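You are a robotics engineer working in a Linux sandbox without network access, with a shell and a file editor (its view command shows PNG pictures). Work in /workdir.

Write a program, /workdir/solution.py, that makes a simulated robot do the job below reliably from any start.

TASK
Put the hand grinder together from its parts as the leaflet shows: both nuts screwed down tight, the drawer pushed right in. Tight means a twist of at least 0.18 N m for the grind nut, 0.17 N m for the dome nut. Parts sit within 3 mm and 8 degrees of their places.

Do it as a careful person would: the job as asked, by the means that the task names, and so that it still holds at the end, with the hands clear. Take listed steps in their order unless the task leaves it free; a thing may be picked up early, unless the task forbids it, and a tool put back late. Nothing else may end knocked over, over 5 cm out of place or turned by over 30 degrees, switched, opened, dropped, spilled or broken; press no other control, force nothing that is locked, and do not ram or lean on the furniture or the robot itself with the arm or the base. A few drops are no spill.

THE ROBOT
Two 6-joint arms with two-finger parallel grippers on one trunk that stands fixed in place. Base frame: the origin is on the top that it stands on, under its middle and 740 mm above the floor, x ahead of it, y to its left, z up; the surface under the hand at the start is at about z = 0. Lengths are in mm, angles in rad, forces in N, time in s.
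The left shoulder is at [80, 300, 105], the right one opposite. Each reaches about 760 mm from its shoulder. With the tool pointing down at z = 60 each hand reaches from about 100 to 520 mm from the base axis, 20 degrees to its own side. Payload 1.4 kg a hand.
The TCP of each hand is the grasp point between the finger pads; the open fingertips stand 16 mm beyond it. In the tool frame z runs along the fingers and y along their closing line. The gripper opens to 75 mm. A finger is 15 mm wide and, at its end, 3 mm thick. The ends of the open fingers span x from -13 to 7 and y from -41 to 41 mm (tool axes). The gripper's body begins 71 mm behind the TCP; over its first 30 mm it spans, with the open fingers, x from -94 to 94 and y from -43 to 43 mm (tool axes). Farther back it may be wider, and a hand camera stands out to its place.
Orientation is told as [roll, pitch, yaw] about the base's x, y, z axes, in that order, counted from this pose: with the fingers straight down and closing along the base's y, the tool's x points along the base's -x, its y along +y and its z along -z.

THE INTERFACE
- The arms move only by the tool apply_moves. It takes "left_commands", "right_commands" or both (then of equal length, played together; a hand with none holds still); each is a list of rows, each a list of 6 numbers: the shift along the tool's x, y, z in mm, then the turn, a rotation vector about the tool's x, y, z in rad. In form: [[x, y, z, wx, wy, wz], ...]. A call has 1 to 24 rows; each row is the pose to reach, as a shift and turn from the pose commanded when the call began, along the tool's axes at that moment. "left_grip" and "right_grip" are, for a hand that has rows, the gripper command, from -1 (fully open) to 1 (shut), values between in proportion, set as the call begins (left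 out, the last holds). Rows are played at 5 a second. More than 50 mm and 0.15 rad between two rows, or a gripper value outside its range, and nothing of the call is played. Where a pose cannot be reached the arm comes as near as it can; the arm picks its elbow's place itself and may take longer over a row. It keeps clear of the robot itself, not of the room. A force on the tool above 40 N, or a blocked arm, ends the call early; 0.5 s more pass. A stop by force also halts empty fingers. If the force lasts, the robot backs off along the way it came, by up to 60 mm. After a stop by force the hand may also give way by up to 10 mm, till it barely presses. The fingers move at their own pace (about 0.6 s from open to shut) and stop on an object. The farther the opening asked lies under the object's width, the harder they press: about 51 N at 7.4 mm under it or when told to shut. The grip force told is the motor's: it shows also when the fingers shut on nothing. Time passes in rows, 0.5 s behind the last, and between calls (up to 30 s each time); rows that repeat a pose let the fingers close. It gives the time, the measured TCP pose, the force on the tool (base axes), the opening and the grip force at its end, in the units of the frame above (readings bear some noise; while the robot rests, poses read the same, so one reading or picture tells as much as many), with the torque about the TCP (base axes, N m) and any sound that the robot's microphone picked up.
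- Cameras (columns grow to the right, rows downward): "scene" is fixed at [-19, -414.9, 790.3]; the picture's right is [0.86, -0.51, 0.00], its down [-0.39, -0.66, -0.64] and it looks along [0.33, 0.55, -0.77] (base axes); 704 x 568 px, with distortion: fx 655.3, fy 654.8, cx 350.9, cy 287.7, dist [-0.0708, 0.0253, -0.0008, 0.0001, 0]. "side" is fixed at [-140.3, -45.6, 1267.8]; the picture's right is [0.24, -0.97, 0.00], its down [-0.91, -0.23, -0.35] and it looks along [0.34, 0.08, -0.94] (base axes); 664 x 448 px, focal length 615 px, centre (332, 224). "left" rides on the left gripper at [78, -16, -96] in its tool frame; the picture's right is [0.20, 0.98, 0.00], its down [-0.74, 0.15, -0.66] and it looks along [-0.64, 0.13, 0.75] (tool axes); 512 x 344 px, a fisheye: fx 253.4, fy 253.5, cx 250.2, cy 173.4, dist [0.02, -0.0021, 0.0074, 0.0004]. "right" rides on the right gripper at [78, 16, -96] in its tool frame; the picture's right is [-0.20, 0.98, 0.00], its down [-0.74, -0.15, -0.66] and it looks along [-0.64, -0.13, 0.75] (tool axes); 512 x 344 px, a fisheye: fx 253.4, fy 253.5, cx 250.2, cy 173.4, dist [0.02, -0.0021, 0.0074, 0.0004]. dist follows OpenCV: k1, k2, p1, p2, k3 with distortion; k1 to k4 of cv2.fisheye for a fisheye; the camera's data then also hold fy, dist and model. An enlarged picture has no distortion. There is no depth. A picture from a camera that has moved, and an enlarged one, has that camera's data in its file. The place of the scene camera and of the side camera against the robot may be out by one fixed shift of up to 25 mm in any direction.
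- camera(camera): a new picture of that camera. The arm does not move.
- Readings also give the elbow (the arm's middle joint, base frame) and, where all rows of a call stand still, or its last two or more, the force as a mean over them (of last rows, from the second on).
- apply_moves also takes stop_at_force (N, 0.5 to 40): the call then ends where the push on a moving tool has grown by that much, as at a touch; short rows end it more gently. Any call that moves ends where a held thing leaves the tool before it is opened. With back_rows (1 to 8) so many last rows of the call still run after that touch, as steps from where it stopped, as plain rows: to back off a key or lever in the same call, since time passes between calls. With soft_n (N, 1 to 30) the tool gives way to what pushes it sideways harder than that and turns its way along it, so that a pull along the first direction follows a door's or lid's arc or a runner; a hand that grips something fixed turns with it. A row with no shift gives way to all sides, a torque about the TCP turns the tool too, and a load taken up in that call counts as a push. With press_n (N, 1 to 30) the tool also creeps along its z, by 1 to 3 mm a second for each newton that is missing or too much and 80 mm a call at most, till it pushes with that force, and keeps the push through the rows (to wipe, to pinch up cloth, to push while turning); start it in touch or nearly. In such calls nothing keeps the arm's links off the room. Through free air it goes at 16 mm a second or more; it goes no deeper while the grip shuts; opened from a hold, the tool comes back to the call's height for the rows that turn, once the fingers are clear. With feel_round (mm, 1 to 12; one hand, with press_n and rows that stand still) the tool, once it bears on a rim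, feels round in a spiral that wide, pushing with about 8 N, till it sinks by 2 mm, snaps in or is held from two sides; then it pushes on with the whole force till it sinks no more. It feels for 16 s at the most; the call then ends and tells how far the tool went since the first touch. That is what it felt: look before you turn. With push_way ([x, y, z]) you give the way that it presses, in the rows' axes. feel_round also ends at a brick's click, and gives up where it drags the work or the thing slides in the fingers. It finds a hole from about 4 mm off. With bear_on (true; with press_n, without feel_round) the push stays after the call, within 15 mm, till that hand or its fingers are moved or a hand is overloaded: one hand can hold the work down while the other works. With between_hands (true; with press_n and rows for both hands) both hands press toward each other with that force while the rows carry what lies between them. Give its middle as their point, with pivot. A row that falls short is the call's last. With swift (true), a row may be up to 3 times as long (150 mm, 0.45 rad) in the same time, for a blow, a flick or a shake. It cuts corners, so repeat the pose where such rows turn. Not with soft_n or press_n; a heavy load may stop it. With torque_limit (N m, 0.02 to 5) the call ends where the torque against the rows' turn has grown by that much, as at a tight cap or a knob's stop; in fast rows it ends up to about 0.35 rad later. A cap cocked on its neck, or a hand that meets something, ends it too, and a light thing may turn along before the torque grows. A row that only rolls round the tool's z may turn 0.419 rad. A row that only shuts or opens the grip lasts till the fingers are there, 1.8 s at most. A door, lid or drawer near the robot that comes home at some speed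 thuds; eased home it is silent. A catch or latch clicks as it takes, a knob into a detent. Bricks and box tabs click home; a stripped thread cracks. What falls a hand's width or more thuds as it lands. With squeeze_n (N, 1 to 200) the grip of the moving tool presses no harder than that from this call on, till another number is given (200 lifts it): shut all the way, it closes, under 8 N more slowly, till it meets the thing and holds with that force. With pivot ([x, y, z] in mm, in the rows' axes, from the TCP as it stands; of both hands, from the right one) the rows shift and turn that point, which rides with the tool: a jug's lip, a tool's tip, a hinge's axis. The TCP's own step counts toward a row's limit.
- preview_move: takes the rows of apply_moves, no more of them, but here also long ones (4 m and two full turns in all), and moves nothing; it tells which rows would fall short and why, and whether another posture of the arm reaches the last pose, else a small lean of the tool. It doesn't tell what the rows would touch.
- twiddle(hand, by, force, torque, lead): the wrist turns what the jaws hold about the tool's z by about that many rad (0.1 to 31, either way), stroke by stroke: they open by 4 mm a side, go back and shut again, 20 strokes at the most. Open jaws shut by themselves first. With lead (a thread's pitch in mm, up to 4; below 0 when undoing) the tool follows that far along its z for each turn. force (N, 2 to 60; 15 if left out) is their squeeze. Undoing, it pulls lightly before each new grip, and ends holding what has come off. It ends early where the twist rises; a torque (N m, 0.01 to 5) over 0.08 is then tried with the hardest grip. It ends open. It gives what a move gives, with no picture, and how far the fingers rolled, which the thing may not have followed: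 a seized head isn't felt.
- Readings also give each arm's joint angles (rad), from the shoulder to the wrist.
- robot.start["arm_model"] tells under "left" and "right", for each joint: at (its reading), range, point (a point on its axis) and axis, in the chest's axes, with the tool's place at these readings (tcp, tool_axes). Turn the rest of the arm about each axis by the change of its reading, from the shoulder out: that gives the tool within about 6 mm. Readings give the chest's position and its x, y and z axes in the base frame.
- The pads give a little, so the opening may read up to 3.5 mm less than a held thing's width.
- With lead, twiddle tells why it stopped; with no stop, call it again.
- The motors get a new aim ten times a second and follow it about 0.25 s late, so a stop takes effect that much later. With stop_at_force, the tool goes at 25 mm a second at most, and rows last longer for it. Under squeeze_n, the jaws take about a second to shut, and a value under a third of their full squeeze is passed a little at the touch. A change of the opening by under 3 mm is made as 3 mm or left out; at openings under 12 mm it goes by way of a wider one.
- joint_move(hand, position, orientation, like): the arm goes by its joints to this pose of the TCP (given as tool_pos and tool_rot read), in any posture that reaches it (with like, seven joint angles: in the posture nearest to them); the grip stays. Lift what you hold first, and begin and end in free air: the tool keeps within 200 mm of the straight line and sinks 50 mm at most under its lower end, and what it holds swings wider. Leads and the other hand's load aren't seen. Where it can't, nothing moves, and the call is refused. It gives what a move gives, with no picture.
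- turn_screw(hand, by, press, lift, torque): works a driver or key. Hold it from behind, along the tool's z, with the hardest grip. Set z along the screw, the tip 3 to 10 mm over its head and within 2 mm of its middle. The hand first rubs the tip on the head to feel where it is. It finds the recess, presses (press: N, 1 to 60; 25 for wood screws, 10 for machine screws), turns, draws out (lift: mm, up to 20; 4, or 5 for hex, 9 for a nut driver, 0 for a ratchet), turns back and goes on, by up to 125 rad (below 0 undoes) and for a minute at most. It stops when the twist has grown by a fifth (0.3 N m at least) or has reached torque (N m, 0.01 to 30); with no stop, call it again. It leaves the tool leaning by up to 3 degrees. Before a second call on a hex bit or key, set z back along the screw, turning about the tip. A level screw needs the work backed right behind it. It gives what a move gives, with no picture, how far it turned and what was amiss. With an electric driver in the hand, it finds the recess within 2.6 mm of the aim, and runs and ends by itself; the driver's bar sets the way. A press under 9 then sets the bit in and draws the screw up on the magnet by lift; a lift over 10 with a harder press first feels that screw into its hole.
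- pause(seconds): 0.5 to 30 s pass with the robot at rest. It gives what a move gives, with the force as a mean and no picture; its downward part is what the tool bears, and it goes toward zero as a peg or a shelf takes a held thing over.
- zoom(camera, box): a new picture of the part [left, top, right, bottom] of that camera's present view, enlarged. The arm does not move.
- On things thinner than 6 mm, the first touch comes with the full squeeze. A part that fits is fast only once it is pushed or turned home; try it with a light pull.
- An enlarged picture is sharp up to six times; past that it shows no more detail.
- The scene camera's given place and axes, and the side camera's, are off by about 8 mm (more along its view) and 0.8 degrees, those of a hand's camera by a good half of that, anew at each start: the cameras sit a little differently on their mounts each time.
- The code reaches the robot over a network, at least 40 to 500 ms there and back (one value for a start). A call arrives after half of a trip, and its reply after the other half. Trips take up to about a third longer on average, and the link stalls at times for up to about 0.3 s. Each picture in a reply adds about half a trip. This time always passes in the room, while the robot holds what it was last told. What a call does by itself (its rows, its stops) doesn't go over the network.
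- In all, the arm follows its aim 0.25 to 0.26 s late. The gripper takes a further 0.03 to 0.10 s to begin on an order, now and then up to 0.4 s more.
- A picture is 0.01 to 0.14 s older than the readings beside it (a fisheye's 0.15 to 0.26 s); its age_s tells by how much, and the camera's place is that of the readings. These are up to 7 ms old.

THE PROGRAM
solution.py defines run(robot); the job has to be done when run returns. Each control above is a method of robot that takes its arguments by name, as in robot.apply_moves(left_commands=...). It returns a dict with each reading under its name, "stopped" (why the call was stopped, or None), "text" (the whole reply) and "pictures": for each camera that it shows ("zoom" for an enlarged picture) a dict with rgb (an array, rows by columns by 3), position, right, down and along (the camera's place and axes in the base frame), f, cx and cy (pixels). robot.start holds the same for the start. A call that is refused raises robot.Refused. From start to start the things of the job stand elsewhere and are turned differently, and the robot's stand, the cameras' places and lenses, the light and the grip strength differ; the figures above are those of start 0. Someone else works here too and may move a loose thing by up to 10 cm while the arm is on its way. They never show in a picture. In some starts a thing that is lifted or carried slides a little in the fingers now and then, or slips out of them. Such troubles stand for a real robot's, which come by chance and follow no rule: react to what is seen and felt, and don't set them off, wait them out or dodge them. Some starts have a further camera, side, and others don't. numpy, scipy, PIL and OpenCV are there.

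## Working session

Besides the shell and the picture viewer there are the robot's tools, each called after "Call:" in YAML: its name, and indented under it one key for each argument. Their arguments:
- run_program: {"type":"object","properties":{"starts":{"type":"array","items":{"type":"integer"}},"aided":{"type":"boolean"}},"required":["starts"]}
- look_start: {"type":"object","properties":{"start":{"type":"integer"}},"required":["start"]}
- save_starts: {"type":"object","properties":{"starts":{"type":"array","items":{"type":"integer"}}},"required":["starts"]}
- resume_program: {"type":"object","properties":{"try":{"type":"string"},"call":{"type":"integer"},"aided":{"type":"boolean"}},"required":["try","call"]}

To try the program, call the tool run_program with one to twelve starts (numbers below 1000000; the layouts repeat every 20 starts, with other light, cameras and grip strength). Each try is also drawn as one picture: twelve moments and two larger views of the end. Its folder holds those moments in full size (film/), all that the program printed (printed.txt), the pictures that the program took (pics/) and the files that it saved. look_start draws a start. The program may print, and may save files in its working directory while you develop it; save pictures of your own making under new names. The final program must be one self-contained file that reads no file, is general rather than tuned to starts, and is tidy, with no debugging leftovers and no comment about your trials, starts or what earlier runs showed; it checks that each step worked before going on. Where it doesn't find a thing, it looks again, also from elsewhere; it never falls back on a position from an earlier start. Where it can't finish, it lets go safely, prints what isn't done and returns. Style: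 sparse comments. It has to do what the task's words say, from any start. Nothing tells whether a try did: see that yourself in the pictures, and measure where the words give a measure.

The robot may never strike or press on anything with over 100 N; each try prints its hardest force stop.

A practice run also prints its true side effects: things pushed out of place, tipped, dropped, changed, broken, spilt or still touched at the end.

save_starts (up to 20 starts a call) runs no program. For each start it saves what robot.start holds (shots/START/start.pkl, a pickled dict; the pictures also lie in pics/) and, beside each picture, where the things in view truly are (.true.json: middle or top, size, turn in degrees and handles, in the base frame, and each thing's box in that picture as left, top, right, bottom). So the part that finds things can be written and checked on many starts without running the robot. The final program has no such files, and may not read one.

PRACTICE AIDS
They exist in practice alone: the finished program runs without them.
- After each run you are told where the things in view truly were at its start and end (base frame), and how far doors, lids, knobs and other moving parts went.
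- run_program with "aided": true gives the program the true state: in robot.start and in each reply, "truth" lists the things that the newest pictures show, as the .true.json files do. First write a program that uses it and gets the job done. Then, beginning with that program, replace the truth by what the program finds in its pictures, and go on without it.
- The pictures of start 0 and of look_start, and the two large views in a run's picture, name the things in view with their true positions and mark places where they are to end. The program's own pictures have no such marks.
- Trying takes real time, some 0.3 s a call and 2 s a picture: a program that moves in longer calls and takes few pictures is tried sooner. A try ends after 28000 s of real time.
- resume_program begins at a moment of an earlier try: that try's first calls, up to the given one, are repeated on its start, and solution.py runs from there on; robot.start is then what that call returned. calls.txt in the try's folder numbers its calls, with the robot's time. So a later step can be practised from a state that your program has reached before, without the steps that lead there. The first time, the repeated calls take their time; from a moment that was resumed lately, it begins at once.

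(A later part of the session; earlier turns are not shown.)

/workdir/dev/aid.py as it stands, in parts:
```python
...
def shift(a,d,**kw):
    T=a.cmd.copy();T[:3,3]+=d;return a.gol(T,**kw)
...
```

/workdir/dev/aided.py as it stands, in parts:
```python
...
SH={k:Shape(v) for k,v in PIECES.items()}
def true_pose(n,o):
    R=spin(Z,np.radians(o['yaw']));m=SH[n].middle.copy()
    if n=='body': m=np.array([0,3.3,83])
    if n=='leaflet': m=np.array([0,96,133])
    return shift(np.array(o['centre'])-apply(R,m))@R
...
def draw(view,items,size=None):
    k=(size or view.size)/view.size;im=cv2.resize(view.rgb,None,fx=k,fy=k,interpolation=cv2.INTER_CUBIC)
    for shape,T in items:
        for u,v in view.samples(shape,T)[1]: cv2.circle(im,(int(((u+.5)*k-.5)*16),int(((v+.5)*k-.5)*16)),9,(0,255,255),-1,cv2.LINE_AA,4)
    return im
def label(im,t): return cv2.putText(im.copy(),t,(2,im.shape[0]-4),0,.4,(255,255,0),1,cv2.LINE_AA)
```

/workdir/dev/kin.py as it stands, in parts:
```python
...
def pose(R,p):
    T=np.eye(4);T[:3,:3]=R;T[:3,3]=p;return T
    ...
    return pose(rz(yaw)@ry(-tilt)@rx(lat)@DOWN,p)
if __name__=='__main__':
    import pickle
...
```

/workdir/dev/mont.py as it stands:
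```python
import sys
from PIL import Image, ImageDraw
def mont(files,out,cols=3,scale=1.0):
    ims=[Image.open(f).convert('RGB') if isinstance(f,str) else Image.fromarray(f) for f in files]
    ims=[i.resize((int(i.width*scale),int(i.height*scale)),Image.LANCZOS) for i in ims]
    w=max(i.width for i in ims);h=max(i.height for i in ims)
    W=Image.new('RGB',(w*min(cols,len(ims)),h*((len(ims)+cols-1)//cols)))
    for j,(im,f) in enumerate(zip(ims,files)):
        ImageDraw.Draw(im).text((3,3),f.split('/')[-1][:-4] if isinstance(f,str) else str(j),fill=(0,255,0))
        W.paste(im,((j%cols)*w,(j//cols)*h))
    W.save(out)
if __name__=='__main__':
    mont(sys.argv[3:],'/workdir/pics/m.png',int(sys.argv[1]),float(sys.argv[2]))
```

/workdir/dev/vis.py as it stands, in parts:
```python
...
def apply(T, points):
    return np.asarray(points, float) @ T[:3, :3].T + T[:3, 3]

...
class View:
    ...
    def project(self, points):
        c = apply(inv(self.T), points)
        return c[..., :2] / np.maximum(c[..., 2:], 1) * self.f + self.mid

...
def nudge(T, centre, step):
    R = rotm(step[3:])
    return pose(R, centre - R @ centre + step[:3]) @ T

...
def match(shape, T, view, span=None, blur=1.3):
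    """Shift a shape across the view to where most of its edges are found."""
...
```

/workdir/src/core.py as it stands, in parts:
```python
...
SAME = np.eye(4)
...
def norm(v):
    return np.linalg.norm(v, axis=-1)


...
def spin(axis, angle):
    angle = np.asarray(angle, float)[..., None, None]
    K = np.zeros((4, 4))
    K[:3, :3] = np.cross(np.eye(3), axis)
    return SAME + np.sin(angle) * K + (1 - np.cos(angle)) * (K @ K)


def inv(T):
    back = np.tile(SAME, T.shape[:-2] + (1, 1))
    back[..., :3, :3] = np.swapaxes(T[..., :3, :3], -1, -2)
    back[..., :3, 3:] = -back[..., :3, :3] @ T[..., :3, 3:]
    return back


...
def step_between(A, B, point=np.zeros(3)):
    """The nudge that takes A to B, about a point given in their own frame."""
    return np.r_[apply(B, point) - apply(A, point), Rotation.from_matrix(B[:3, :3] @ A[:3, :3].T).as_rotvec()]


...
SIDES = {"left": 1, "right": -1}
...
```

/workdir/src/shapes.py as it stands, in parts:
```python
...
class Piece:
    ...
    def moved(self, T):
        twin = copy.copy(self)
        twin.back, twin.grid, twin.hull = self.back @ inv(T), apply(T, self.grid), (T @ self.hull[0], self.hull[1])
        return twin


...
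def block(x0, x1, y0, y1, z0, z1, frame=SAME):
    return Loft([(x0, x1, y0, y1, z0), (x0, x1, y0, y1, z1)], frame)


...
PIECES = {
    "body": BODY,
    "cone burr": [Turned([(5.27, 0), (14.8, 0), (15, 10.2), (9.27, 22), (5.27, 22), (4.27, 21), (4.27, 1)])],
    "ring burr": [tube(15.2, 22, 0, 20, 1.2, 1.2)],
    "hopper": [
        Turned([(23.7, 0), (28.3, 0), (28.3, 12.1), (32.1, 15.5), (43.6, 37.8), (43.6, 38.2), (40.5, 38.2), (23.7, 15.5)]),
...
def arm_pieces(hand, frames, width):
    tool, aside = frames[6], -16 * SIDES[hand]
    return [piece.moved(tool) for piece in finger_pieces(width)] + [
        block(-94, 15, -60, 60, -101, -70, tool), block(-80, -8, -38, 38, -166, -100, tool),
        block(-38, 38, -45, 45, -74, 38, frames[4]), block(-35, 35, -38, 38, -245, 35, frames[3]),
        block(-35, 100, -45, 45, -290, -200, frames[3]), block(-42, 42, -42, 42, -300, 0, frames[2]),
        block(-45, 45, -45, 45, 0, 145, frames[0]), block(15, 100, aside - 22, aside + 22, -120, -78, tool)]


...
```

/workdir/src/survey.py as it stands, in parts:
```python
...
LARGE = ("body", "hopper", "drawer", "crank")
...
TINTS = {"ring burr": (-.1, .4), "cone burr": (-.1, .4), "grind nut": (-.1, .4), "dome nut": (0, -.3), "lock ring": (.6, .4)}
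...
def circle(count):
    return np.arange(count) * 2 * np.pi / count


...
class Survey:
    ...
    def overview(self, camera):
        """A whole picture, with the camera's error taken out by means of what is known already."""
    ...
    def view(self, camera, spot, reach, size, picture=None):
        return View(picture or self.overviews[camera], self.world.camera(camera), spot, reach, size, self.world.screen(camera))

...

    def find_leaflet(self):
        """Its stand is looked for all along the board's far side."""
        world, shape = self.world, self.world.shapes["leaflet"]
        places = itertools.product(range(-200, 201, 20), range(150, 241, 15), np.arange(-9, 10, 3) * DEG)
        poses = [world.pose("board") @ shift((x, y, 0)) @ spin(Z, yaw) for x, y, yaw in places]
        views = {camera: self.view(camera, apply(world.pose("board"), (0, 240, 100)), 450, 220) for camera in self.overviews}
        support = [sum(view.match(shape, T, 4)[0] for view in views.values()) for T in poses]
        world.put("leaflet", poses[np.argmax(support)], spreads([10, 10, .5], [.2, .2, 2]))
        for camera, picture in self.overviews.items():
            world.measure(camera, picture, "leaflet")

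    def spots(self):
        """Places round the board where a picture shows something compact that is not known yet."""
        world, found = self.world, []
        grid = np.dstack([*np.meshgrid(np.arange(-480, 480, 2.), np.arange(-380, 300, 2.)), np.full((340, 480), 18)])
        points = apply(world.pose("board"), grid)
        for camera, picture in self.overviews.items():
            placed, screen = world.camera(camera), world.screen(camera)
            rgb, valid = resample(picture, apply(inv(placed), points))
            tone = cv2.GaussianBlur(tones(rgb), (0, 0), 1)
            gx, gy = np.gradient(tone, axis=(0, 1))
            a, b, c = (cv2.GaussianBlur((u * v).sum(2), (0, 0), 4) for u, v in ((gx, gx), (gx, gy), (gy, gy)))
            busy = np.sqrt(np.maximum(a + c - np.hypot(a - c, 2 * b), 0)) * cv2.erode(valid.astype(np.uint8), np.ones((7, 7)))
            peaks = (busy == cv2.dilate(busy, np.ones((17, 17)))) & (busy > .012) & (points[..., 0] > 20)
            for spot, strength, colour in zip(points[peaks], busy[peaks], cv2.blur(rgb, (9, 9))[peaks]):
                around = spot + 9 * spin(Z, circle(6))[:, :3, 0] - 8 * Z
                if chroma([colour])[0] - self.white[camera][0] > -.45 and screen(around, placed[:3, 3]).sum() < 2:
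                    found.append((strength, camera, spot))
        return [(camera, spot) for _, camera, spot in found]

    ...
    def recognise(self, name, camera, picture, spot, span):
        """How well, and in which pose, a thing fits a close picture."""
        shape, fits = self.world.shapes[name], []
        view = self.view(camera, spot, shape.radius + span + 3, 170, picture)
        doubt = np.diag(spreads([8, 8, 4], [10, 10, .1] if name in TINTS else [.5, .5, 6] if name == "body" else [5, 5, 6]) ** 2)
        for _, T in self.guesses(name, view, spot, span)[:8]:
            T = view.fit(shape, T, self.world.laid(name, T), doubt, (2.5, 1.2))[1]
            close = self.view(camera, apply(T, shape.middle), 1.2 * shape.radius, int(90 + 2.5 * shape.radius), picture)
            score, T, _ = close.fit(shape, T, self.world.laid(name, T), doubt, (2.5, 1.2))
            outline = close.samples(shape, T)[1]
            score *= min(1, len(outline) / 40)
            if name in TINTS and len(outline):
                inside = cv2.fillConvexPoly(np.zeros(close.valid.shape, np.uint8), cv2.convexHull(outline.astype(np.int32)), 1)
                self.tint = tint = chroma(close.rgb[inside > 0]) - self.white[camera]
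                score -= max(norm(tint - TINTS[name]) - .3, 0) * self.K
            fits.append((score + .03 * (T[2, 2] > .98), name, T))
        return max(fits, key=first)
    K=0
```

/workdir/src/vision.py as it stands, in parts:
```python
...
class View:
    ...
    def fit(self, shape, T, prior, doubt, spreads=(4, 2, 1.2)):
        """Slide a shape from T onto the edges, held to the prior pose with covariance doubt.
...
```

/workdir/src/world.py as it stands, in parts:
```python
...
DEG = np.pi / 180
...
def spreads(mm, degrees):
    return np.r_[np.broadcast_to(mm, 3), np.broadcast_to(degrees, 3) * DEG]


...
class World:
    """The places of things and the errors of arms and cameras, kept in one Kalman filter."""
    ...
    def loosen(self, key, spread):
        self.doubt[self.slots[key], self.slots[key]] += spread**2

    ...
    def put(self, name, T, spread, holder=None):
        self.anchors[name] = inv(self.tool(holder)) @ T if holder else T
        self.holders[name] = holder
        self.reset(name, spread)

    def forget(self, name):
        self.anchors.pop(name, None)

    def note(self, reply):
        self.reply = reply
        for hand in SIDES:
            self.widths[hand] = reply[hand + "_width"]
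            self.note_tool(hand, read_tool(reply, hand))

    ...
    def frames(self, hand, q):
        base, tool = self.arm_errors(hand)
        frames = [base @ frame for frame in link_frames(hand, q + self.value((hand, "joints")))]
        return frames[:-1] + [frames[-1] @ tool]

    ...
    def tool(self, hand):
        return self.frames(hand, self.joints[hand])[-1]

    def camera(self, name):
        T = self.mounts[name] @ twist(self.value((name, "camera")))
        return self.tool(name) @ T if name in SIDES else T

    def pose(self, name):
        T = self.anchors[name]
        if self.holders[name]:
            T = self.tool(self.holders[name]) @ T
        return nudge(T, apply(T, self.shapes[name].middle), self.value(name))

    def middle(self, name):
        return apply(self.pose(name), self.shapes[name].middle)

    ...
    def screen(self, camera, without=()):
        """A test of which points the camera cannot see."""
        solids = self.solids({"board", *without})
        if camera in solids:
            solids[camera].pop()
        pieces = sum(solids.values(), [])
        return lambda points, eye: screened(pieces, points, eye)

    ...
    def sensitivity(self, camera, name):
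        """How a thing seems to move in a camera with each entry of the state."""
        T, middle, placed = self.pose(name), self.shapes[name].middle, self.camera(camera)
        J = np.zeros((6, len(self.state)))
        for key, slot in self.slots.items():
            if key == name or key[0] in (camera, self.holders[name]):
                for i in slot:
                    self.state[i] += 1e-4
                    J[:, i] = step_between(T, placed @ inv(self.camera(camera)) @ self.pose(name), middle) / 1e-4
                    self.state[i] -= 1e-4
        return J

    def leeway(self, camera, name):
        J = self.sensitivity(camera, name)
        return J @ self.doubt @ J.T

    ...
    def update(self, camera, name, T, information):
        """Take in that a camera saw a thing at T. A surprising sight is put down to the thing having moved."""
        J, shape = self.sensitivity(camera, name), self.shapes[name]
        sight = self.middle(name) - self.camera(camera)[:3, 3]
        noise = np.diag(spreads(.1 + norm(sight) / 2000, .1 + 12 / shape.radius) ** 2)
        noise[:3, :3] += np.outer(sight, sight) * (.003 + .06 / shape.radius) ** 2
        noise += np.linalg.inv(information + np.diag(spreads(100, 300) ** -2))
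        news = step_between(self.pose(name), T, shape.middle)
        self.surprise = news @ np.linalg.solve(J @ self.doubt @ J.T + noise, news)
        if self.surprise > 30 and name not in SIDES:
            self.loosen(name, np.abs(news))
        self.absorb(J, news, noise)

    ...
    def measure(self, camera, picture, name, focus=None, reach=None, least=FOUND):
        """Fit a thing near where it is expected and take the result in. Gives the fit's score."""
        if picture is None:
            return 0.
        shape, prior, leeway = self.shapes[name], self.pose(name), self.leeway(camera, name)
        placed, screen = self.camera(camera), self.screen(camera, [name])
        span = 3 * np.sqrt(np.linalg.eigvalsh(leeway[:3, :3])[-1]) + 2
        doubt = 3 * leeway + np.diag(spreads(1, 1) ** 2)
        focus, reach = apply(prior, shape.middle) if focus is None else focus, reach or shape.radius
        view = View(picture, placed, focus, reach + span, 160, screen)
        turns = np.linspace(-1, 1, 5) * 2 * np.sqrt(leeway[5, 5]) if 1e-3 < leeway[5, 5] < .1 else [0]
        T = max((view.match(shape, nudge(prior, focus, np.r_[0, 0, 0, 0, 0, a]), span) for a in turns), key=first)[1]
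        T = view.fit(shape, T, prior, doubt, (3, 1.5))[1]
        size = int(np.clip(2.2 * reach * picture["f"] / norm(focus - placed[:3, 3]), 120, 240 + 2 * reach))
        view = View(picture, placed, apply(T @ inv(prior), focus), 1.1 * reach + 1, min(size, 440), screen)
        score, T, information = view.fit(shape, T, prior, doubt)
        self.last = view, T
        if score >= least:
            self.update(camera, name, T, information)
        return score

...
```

View /workdir/pics/m.png

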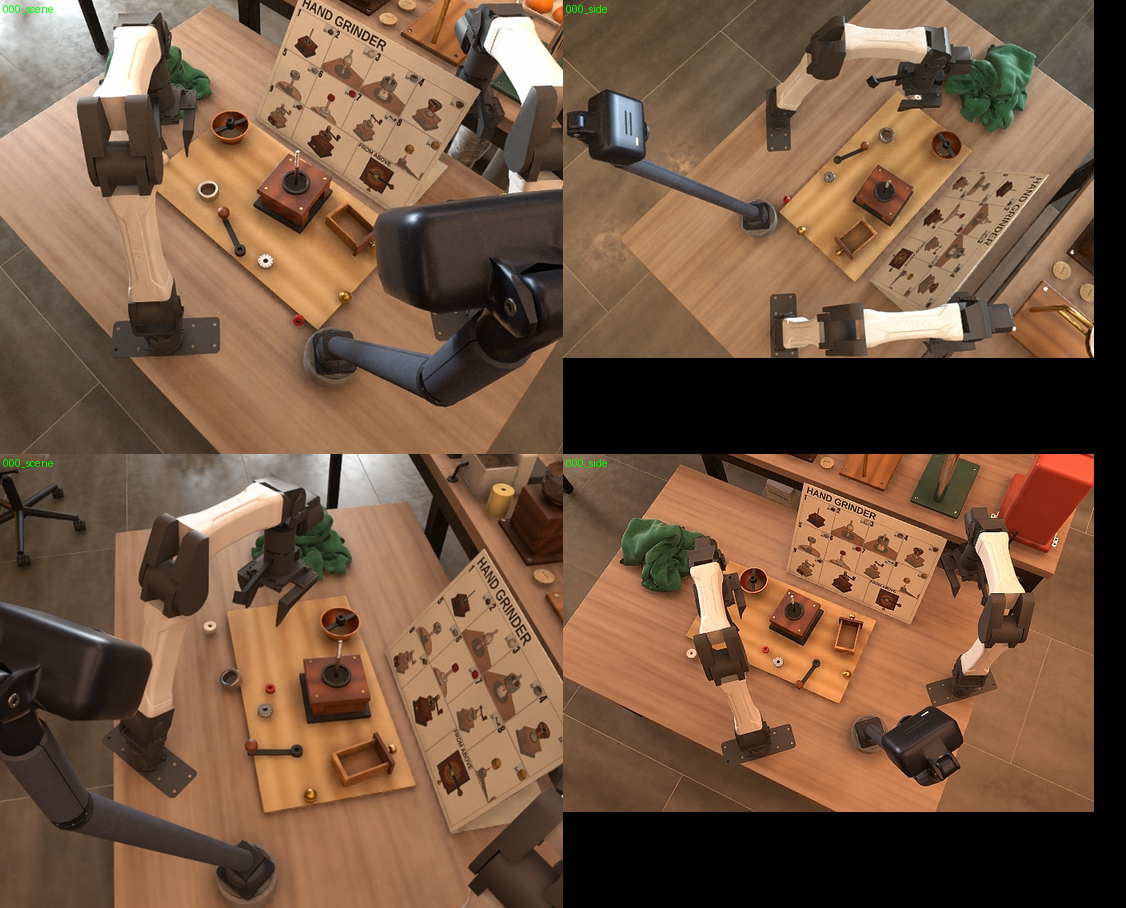

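```bash
cd /workdir && mkdir -p data && for d in runs/03[123]_start*; do s=${d##*start}; mv $d/survey.pkl data/s$s.pkl; done; ls -la data | head -5; du -sh runs; cd dev && cat > s2.py <<'E'
from aided import *
from survey import *
import types
ALL=[20,21,22,23,24,25,26,27,28,29,30,31,32,33,34,35,36,39]
def load(s):
    log=pickle.load(open(f'/workdir/data/s{s}.pkl','rb'));P=dict(log['start']['pictures'])
    rob=types.SimpleNamespace(start=log['start'],camera=lambda camera:dict(pictures={camera:P[camera]}))
    w=World(rob)
    def go(): P.update({c:p for c,n,p in log['pics'] if n is None});w.note(log['reply'])
    log['go']=go
    return log,w,Survey(w,None)
def err(w,log,n):
    T=true_pose(n,log['truth'][n]);d=step_between(T,w.pose(n),SH[n].middle);return np.r_[d[:3].round(),np.degrees(d[5]).round(1)]
def par(f,l):
    import multiprocessing as mp
    cv2.setNumThreads(1)
    with mp.Pool(2) as p: return p.map(f,l,1)
E
cat > t1.py <<'E'
from s2 import *
def f(s):
    log,w,S=load(s);t0=time.time();S.overview('scene');t1=time.time()
    if 'scene' not in S.overviews: print(s,'no board');return log['start']['pictures']['scene']['rgb'][::2,::2][:230,:230]
    S.find_leaflet();print(s,err(w,log,'board'),err(w,log,'leaflet'),round(t1-t0),round(time.time()-t1))
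    return label(draw(S.view('scene',w.middle('board')+[80,0,0],480,230),[(SH[n],w.pose(n)) for n in('board','leaflet')]),str(s))
mont(par(f,ALL),'../pics/m.png',6)
E
OMP_NUM_THREADS=1 python3 t1.py | sort
```

```text
total 358400
drwxr-xr-x 2 agent agent     4096 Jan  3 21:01 .
drwxr-xr-x 9 agent agent     4096 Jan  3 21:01 ..
-rw-r--r-- 1 agent agent 20472477 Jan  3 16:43 s20.pkl
-rw-r--r-- 1 agent agent 20472879 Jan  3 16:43 s21.pkl
272M	runs
20 [-19.    3.   -0.    0.1] [-21.   -8.   12.   -0.6] 1 2
21 [ 10.  -22.   -0.    0.5] [ 21.  -27.    8.   -2.5] 1 2
22 [-12.  -14.   -0.   -0.1] [ 53.  -97.    0.    0.2] 1 1
23 [ 6.   5.  -0.   0.2] [ -3.  183.    0.    1.2] 1 1
24 [-16.   20.   17.    1.7] [-18.    5.   -5.    2.2] 1 2
25 [-37.  -12.    0.    0.1] [ 31.  -60.   -0.    0.5] 1 1
26 [ 12.  -11.   -0.   -1.3] [  52.  -162.     0.    -0.9] 1 2
27 [36.  55.   0.  -1.4] [33.  94.  -0.  -0.4] 1 1
28 [-1. -2. -0.  1.] [  6.  -16.   11.    5.1] 1 2
29 [ 1. 13.  0. -1.] [ 7.  -4.  -0.  -0.5] 1 2
30 [ 0.  -1.   0.  -0.1] [  6.    0.  -20.   -0.1] 1 2
31 [-15.  -13.   -0.    1.9] [-11.    6.    0.   -2.1] 1 1
32 [-27.   25.    0.   -0.4] [ 3.  23.  -0.  -0.3] 1 2
33 [24. 22. -0.  0.] [26.  24.  12.  -3.3] 1 2
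34 [-34.  -17.   -0.   -0.2] [-13.   15.    0.   -0.1] 1 2
35 [-11.  -12.   -0.   -0.1] [-0.  -7.   0.  -0.7] 1 3
36 [ 26.  -33.   -0.    0.1] [ 34.  -19.    0.    0.2] 1 3
39 [14.  11.   0.  -0.4] [37.  70.   0.   0.4] 1 1
```

View /workdir/pics/m.png

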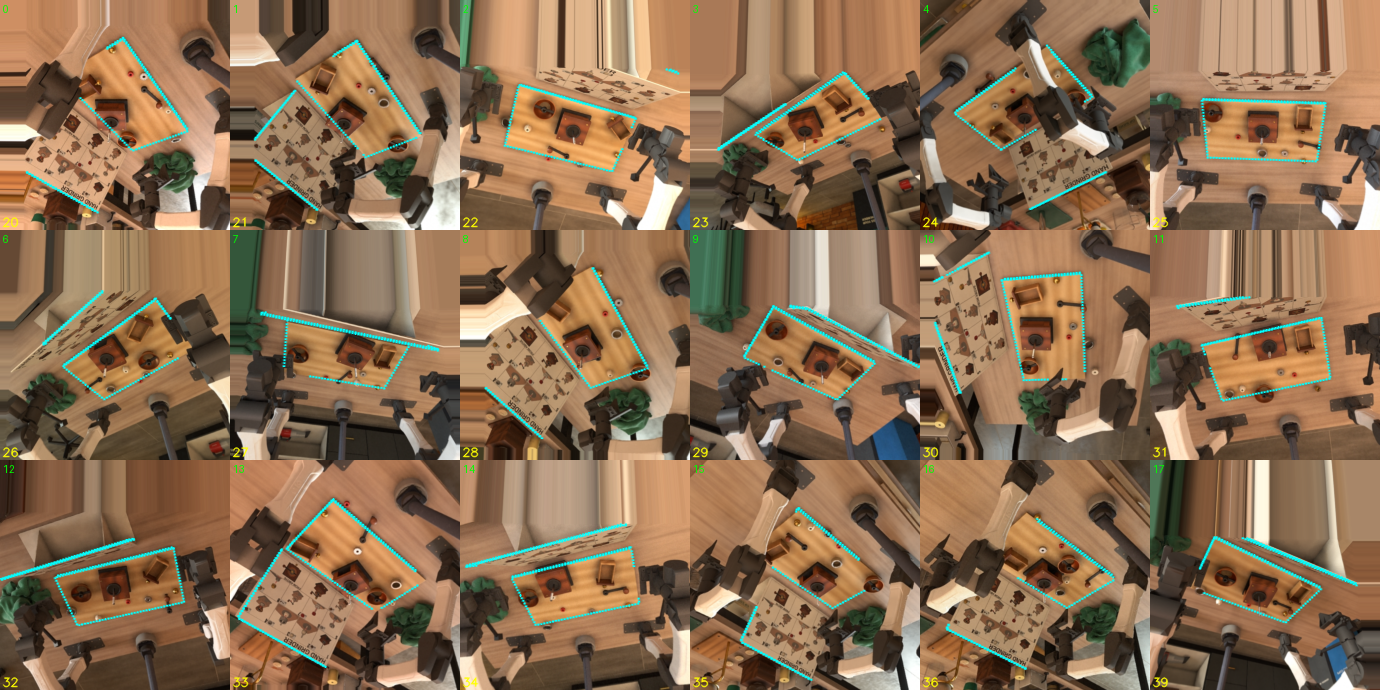

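```bash
cd /workdir/src && python3 - <<'E'
import re
s=open('world.py').read()
s=s.replace('''        self.anchors[name] = inv(self.tool(holder)) @ T if holder else T
        self.holders[name] = holder
''','''        self.anchors[name], self.holders[name] = inv(self.carrier(holder)) @ T, holder
''')
s=s.replace('''    def pose(self, name):
        T = self.anchors[name]
        if self.holders[name]:
            T = self.tool(self.holders[name]) @ T
        return''','''    def carrier(self, holder):
        return self.tool(holder) if holder in SIDES else self.pose(holder) if holder else SAME

    def pose(self, name):
        T = self.carrier(self.holders[name]) @ self.anchors[name]
        return''')
s=s.replace('''            if key == name or key[0] in (camera, self.holders[name]):''','''            if key in (name, self.holders[name]) or key[0] in (camera, self.holders[name]):''')
s=s.replace('''        """Take in that a camera saw a thing at T. A surprising sight is put down to the thing having moved."""''','''        """Take in that a camera saw a thing at T. A surprising sight of a loose thing means that it has moved."""''')
s=s.replace('''        if self.surprise > 30 and name not in SIDES:
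            self.loosen(name, np.abs(news))
''','''        if self.surprise > 30 and name in PARTS:
            self.loosen(name, np.abs(news))
        elif self.surprise > 30:
            noise += np.diag(news**2)
''')
old=s[s.index("        turns = np.linspace(-1, 1, 5)"):s.index("        size = int(np.clip(2.2")]
new='''        vague = min(reach, shape.radius) * np.sqrt(np.trace(leeway[3:, 3:])) * view.scale > 1.5
        steps = [np.zeros(6), *np.random.default_rng(0).multivariate_normal(np.zeros(6), 2 * leeway, 30 * vague)]
        guesses = sorted((view.match(shape, nudge(prior, self.middle(name), step), span) for step in steps), key=first)
        T = max((view.fit(shape, T, prior, doubt, (3, 1.5)) for _, T in guesses[-4:]), key=first)[1]
'''
s=s.replace(old,new)
open('world.py','w').write(s)
s=open('shapes.py').read()
s=s.replace('TRUNK = ','PARTS = list(PIECES)[:-2]\nTRUNK = ')
s=s.replace('''block(-45, 45, -45, 45, 0, 145, frames[0]), block(15''','''block(-45, 45, -45, 45, 0, 145, frames[0]), block(-38, 38, -102, 102, 0, 12, frames[0]),
        block(15''')
open('shapes.py','w').write(s)
s=open('survey.py').read()
old=s[s.index("    def find_leaflet"):s.index("    def spots")]
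new='''    def find_leaflet(self):
        """It stands somewhere along the board's far side."""
        world, shape, board = self.world, self.world.shapes["leaflet"], self.world.pose("board")
        world.forget("leaflet")
        views = [self.view(camera, apply(board, (0, 240, 100)), 450, 220) for camera in self.overviews]
        best = board @ shift(Y * 185)
        for across, out, turn in ((range(-200, 201, 16), range(-36, 37, 12), range(-9, 10, 3)), (range(-12, 13, 4), range(-8, 9, 4), range(-2, 3))):
            poses = (best @ shift((x, y, 0)) @ spin(Z, yaw * DEG) for x, y, yaw in itertools.product(across, out, turn))
            best = max(poses, key=lambda T: sum(view.match(shape, T, 0)[0] for view in views))
        world.put("leaflet", best, spreads(1, 1), "board")

'''
s=s.replace(old,new)
s=s.replace("return [(camera, spot) for _, camera, spot in found]","return sorted(found, key=first, reverse=True)")
open('survey.py','w').write(s)
E
cd ../dev; cat > t1.py <<'E'
from s2 import *
def f(s):
    log,w,S=load(s);t0=time.time();S.overview('scene');log['go']()
    for c in('left','right','scene'): S.overview(c)
    t1=time.time();S.find_leaflet();sp=S.spots();out=[]
    for n in PARTS[1:]:
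        c=np.array(log['truth'][n]['centre'])+err(w,log,'board')[:3]
        k=[(i,x[0]) for i,x in enumerate(sp) if norm((x[2]-c)[:2])<max(15,SH[n].radius*.7)]
        out.append('%s %d/%.3f'%(n[:4],*k[0]) if k else n[:4]+' -')
    print(s,list(S.overviews),err(w,log,'board'),err(w,log,'leaflet'),round(t1-t0),round(time.time()-t1),len(sp),*out)
    ims=[]
    for c in SIDES:
        v=S.view(c,w.middle('board'),480,330);im=draw(v,[(SH[n],w.pose(n)) for n in('board','leaflet')])
        for st,cc,p in sp:
            if cc==c and st>.02: cv2.circle(im,v.project(p).astype(int).tolist(),5,(0,255,0))
        ims.append(label(im,str(s)))
    return ims
r=par(f,ALL);mont(sum([r[i] for i in(1,3,7,9,10,17)],[]),'../pics/m.png',4)
E
OMP_NUM_THREADS=1 python3 t1.py | sort
```

```text
20 ['scene', 'left', 'right'] [-14.   -5.   -0.    0.7] [-5.  -8.  -0.  -0.3] 2 8 133 cone 13/0.356 ring 2/0.480 hopp 9/0.372 grin 0/0.509 lock 8/0.372 cran 32/0.267 dome 12/0.358 draw 15/0.339
21 ['scene', 'left', 'right'] [10.  -3.  -0.   0.5] [21.  -2.  -0.  -0.5] 2 8 168 cone - ring 17/0.331 hopp 5/0.438 grin 4/0.440 lock 3/0.444 cran 8/0.419 dome 16/0.338 draw 28/0.281
22 ['scene', 'left', 'right'] [-7.   2.  -0.  -0.1] [5.  3.  0.  0.9] 2 7 129 cone 40/0.214 ring 1/0.365 hopp 4/0.340 grin 51/0.193 lock 0/0.374 cran 32/0.244 dome 8/0.331 draw 12/0.316
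23 ['scene', 'left', 'right'] [ 2.  8.  0. -0.] [ 8. 11.  0. -1.] 2 7 178 cone 82/0.136 ring 4/0.363 hopp 6/0.349 grin 38/0.233 lock 0/0.401 cran 36/0.237 dome 10/0.332 draw 3/0.371
24 ['scene', 'left', 'right'] [ 8.  -4.  -0.  -0.9] [ 24.  -11.   -0.   -2.9] 2 9 148 cone 24/0.234 ring 7/0.293 hopp 23/0.235 grin 14/0.264 lock 3/0.329 cran 36/0.204 dome 26/0.230 draw 73/0.118
25 ['scene', 'left', 'right'] [-3.  -4.  -0.  -0.3] [ 6.  -5.   0.   0.7] 2 7 189 cone 16/0.281 ring 5/0.319 hopp 1/0.334 grin 10/0.305 lock 3/0.330 cran 35/0.224 dome 4/0.321 draw 7/0.312
26 ['scene', 'left', 'right'] [ 3.  -2.  -0.  -1.3] [21.  -4.   0.   0.7] 2 7 203 cone 36/0.234 ring 20/0.274 hopp 8/0.341 grin 12/0.290 lock 1/0.396 cran - dome 4/0.360 draw 18/0.277
27 ['scene', 'left', 'right'] [-12.   -8.   -0.   -1.2] [-12.  -12.    0.   -0.2] 2 7 180 cone 31/0.230 ring - hopp 4/0.305 grin 10/0.280 lock 7/0.296 cran 18/0.262 dome 14/0.270 draw 5/0.302
28 ['scene', 'left', 'right'] [ 8.  -1.   0.   0.5] [23.   2.   0.   1.5] 2 7 140 cone 35/0.230 ring 18/0.288 hopp 1/0.474 grin 8/0.370 lock 7/0.398 cran 22/0.258 dome 12/0.312 draw 11/0.344
29 ['scene', 'left', 'right'] [ 4.  -3.  -0.  -0.5] [ 7.   4.   0.  -4.5] 2 7 233 cone 45/0.207 ring 5/0.332 hopp 7/0.320 grin 2/0.342 lock 11/0.305 cran 14/0.293 dome 6/0.321 draw 42/0.209
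30 ['scene', 'left', 'right'] [ 8.   1.  -0.  -0.4] [ 9.  -5.  -0.  -0.4] 2 7 149 cone 24/0.276 ring 45/0.225 hopp 3/0.396 grin 14/0.326 lock 0/0.447 cran 25/0.271 dome 5/0.382 draw 6/0.379
31 ['scene', 'left', 'right'] [-4.   2.   0.   1.3] [ 9.  10.   0.   2.3] 2 6 194 cone 31/0.240 ring 16/0.290 hopp 7/0.347 grin 1/0.409 lock 8/0.334 cran 44/0.209 dome 4/0.374 draw 0/0.423
32 ['scene', 'left', 'right'] [-5.   2.  -0.  -0.4] [-3.   1.   0.  -1.4] 2 8 229 cone 26/0.256 ring 1/0.395 hopp 18/0.281 grin 27/0.256 lock 0/0.396 cran 50/0.210 dome 2/0.391 draw 35/0.241
33 ['scene', 'left', 'right'] [ 2.   4.  -0.  -0.2] [13.  -2.  -0.  -1.2] 2 8 161 cone 32/0.255 ring 1/0.410 hopp 8/0.325 grin 0/0.470 lock 14/0.310 cran 47/0.224 dome 5/0.349 draw 26/0.265
34 ['scene', 'left', 'right'] [-7.  -4.   0.  -0.6] [ 6.  -0.  -0.  -0.6] 2 7 200 cone 5/0.306 ring 6/0.305 hopp 12/0.288 grin 16/0.276 lock 1/0.367 cran 19/0.270 dome 24/0.253 draw 0/0.382
35 ['scene', 'left', 'right'] [-4.  -1.   0.   0.1] [ 9.   1.   0.  -0.9] 2 8 133 cone 24/0.255 ring 11/0.290 hopp 33/0.213 grin 42/0.183 lock 8/0.300 cran 25/0.254 dome 2/0.352 draw 1/0.372
36 ['scene', 'left', 'right'] [ 3.   0.   0.  -0.3] [ 7.  -0.   0.  -0.3] 2 8 180 cone 36/0.219 ring 14/0.316 hopp 2/0.385 grin 20/0.285 lock 6/0.377 cran 10/0.344 dome 1/0.406 draw 11/0.331
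39 ['scene', 'left', 'right'] [ 1.   5.   0.  -0.1] [22.  10.   0.  -0.1] 2 6 206 cone 25/0.278 ring 3/0.370 hopp 4/0.364 grin 7/0.339 lock 10/0.320 cran 23/0.286 dome 2/0.384 draw 12/0.308
```

View /workdir/pics/m.png

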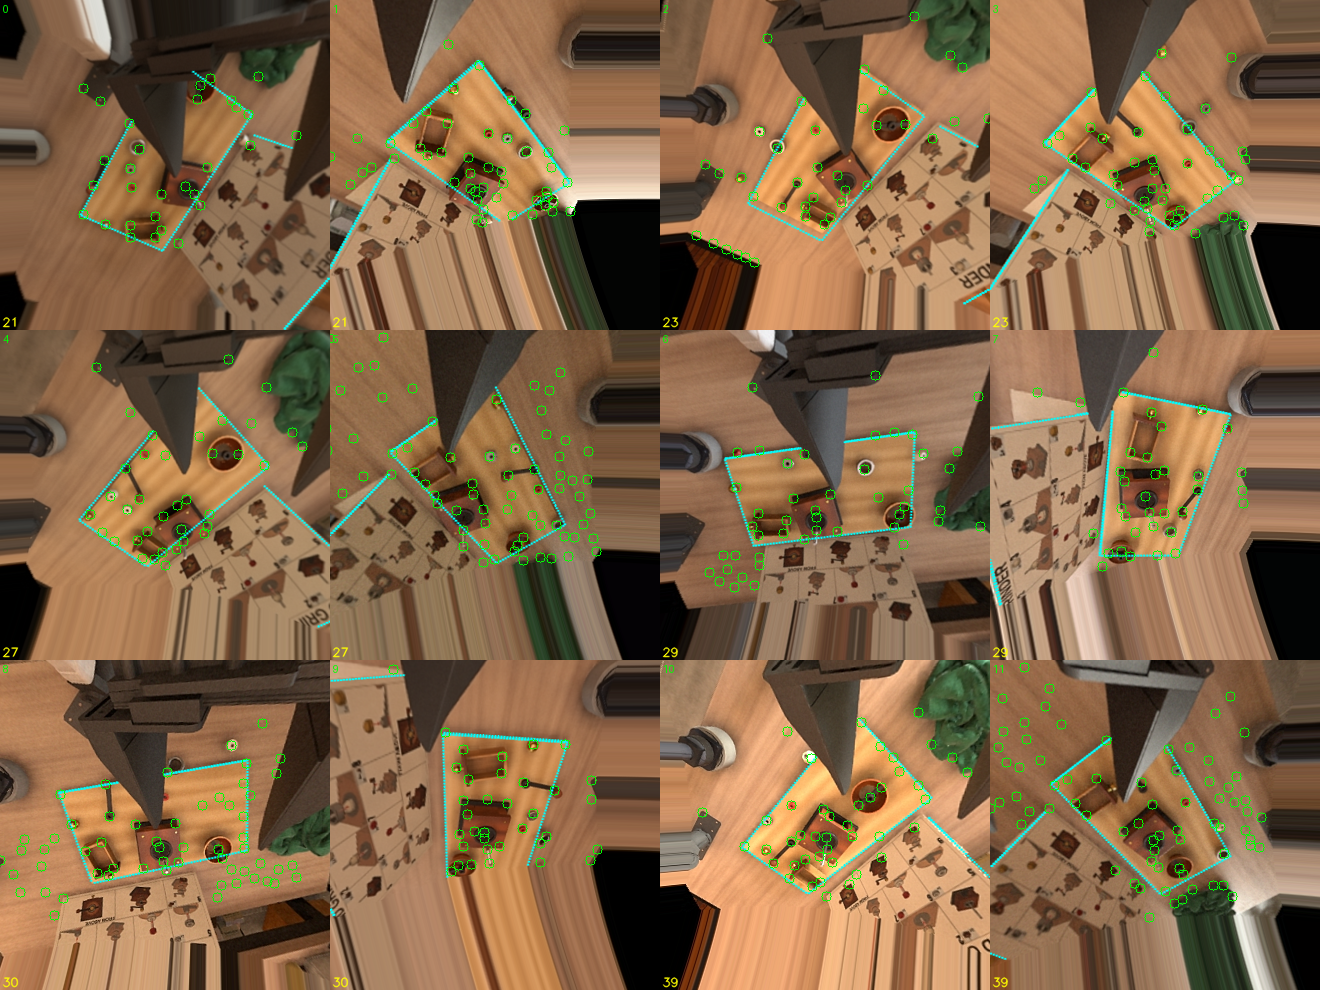

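```bash
cd /workdir/dev; cat > t2.py <<'E'
from s2 import *
def prep(s):
    log,w,S=load(s);S.overview('scene');log['go']()
    for c in('left','right','scene'): S.overview(c)
    D=w.pose('board')@inv(true_pose('board',log['truth']['board']))
    for n in LARGE+('leaflet',): w.put(n,D@true_pose(n,log['truth'][n]),spreads(1,1))
    return log,w,S,D
def f(s):
    log,w,S,D=prep(s);res=[]
    for c,n,P in log['pics']:
        if n in TINTS and P is not None:
            spot=apply(D,np.array(log['truth'][n]['centre'],float))
            hid=w.screen(c)(spot+12*spin(Z,circle(8))[:,:3,0],w.camera(c)[:3,3]).sum()
            if hid>2: continue
            r={};t0=time.time()
            for m in TINTS: r[m]=S.recognise(m,c,P,spot*[1,1,0]+[4,-4,18],14)+(S.tint,)
            v=S.view(c,spot,30,110,P)
            res.append(dict(s=s,c=c,n=n,r=r,hid=hid,dist=norm(spot-v.eye),spot=spot,im=draw(v,[(SH[n],r[n][2])]),raw=v.rgb,t=time.time()-t0))
    return res
if __name__=='__main__':
    R=sum(par(f,ALL),[]);pickle.dump(R,open('/tmp/R.pkl','wb'))
    for n in TINTS:
        rs=[r for r in R if r['n']==n];sc=np.array([[r['r'][m][0] for m in TINTS] for r in rs]);ti=np.array([r['r'][n][3] for r in rs])
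        own=sc[:,list(TINTS).index(n)]
        print(n,len(rs),'mean',sc.mean(0),'max',sc.max(0),'own pct',np.percentile(own,[0,10,50]),'wrong',(sc.max(1)>own).sum(),'tint',ti.mean(0),ti.std(0))
    print(np.mean([r['t'] for r in R]))
E
sed -i 's/fits.append((score + .03 \* (T\[2, 2\] > .98), name, T))/fits.append((score + .03 * (T[2, 2] > .98), name, T)); tints.append(getattr(self,"tint",0))/; s/^        return max(fits, key=first)/        self.tint=tints[np.argmax([f[0] for f in fits])]\n        return max(fits, key=first)/; s/shape, fits = self.world.shapes\[name\], \[\]/shape, fits, tints = self.world.shapes[name], [], []/' ../src/survey.py
OMP_NUM_THREADS=1 python3 t2.py; python3 - <<'E'
from s2 import *
R=pickle.load(open('/tmp/R.pkl','rb'))
ims=[]
for n in TINTS:
    rs=sorted([r for r in R if r['n']==n],key=lambda r:r['r'][n][0]-max(r['r'][m][0] for m in TINTS if m!=n))[:12]
    ims+=[label(r['im'],'%d%s %.2f %.2f'%(r['s'],r['c'][0],r['r'][n][0],max(r['r'][m][0] for m in TINTS if m!=n))) for r in rs]
mont(ims,'../pics/m.png',12)
E
```

```text
ring burr 32 mean [0.68 0.47 0.46 0.42 0.32] max [0.81 0.56 0.53 0.51 0.42] own pct [0.5  0.57 0.69] wrong 1 tint [-0.11  0.19] [0.03 0.04]
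cone burr 28 mean [0.23 0.66 0.35 0.35 0.42] max [0.4  0.83 0.57 0.48 0.51] own pct [0.54 0.59 0.66] wrong 0 tint [-0.11  0.16] [0.06 0.07]
grind nut 35 mean [0.24 0.52 0.63 0.45 0.3 ] max [0.29 0.6  0.79 0.52 0.35] own pct [0.52 0.56 0.62] wrong 4 tint [-0.14  0.24] [0.04 0.03]
dome nut 28 mean [0.23 0.37 0.32 0.7  0.4 ] max [0.33 0.44 0.4  0.8  0.49] own pct [0.23 0.66 0.73] wrong 1 tint [ 0.06 -0.36] [0.04 0.08]
lock ring 35 mean [0.18 0.38 0.25 0.37 0.78] max [0.3  0.53 0.43 0.45 0.86] own pct [0.66 0.72 0.79] wrong 0 tint [0.72 0.14] [0.07 0.04]
2.6484981654565547
```

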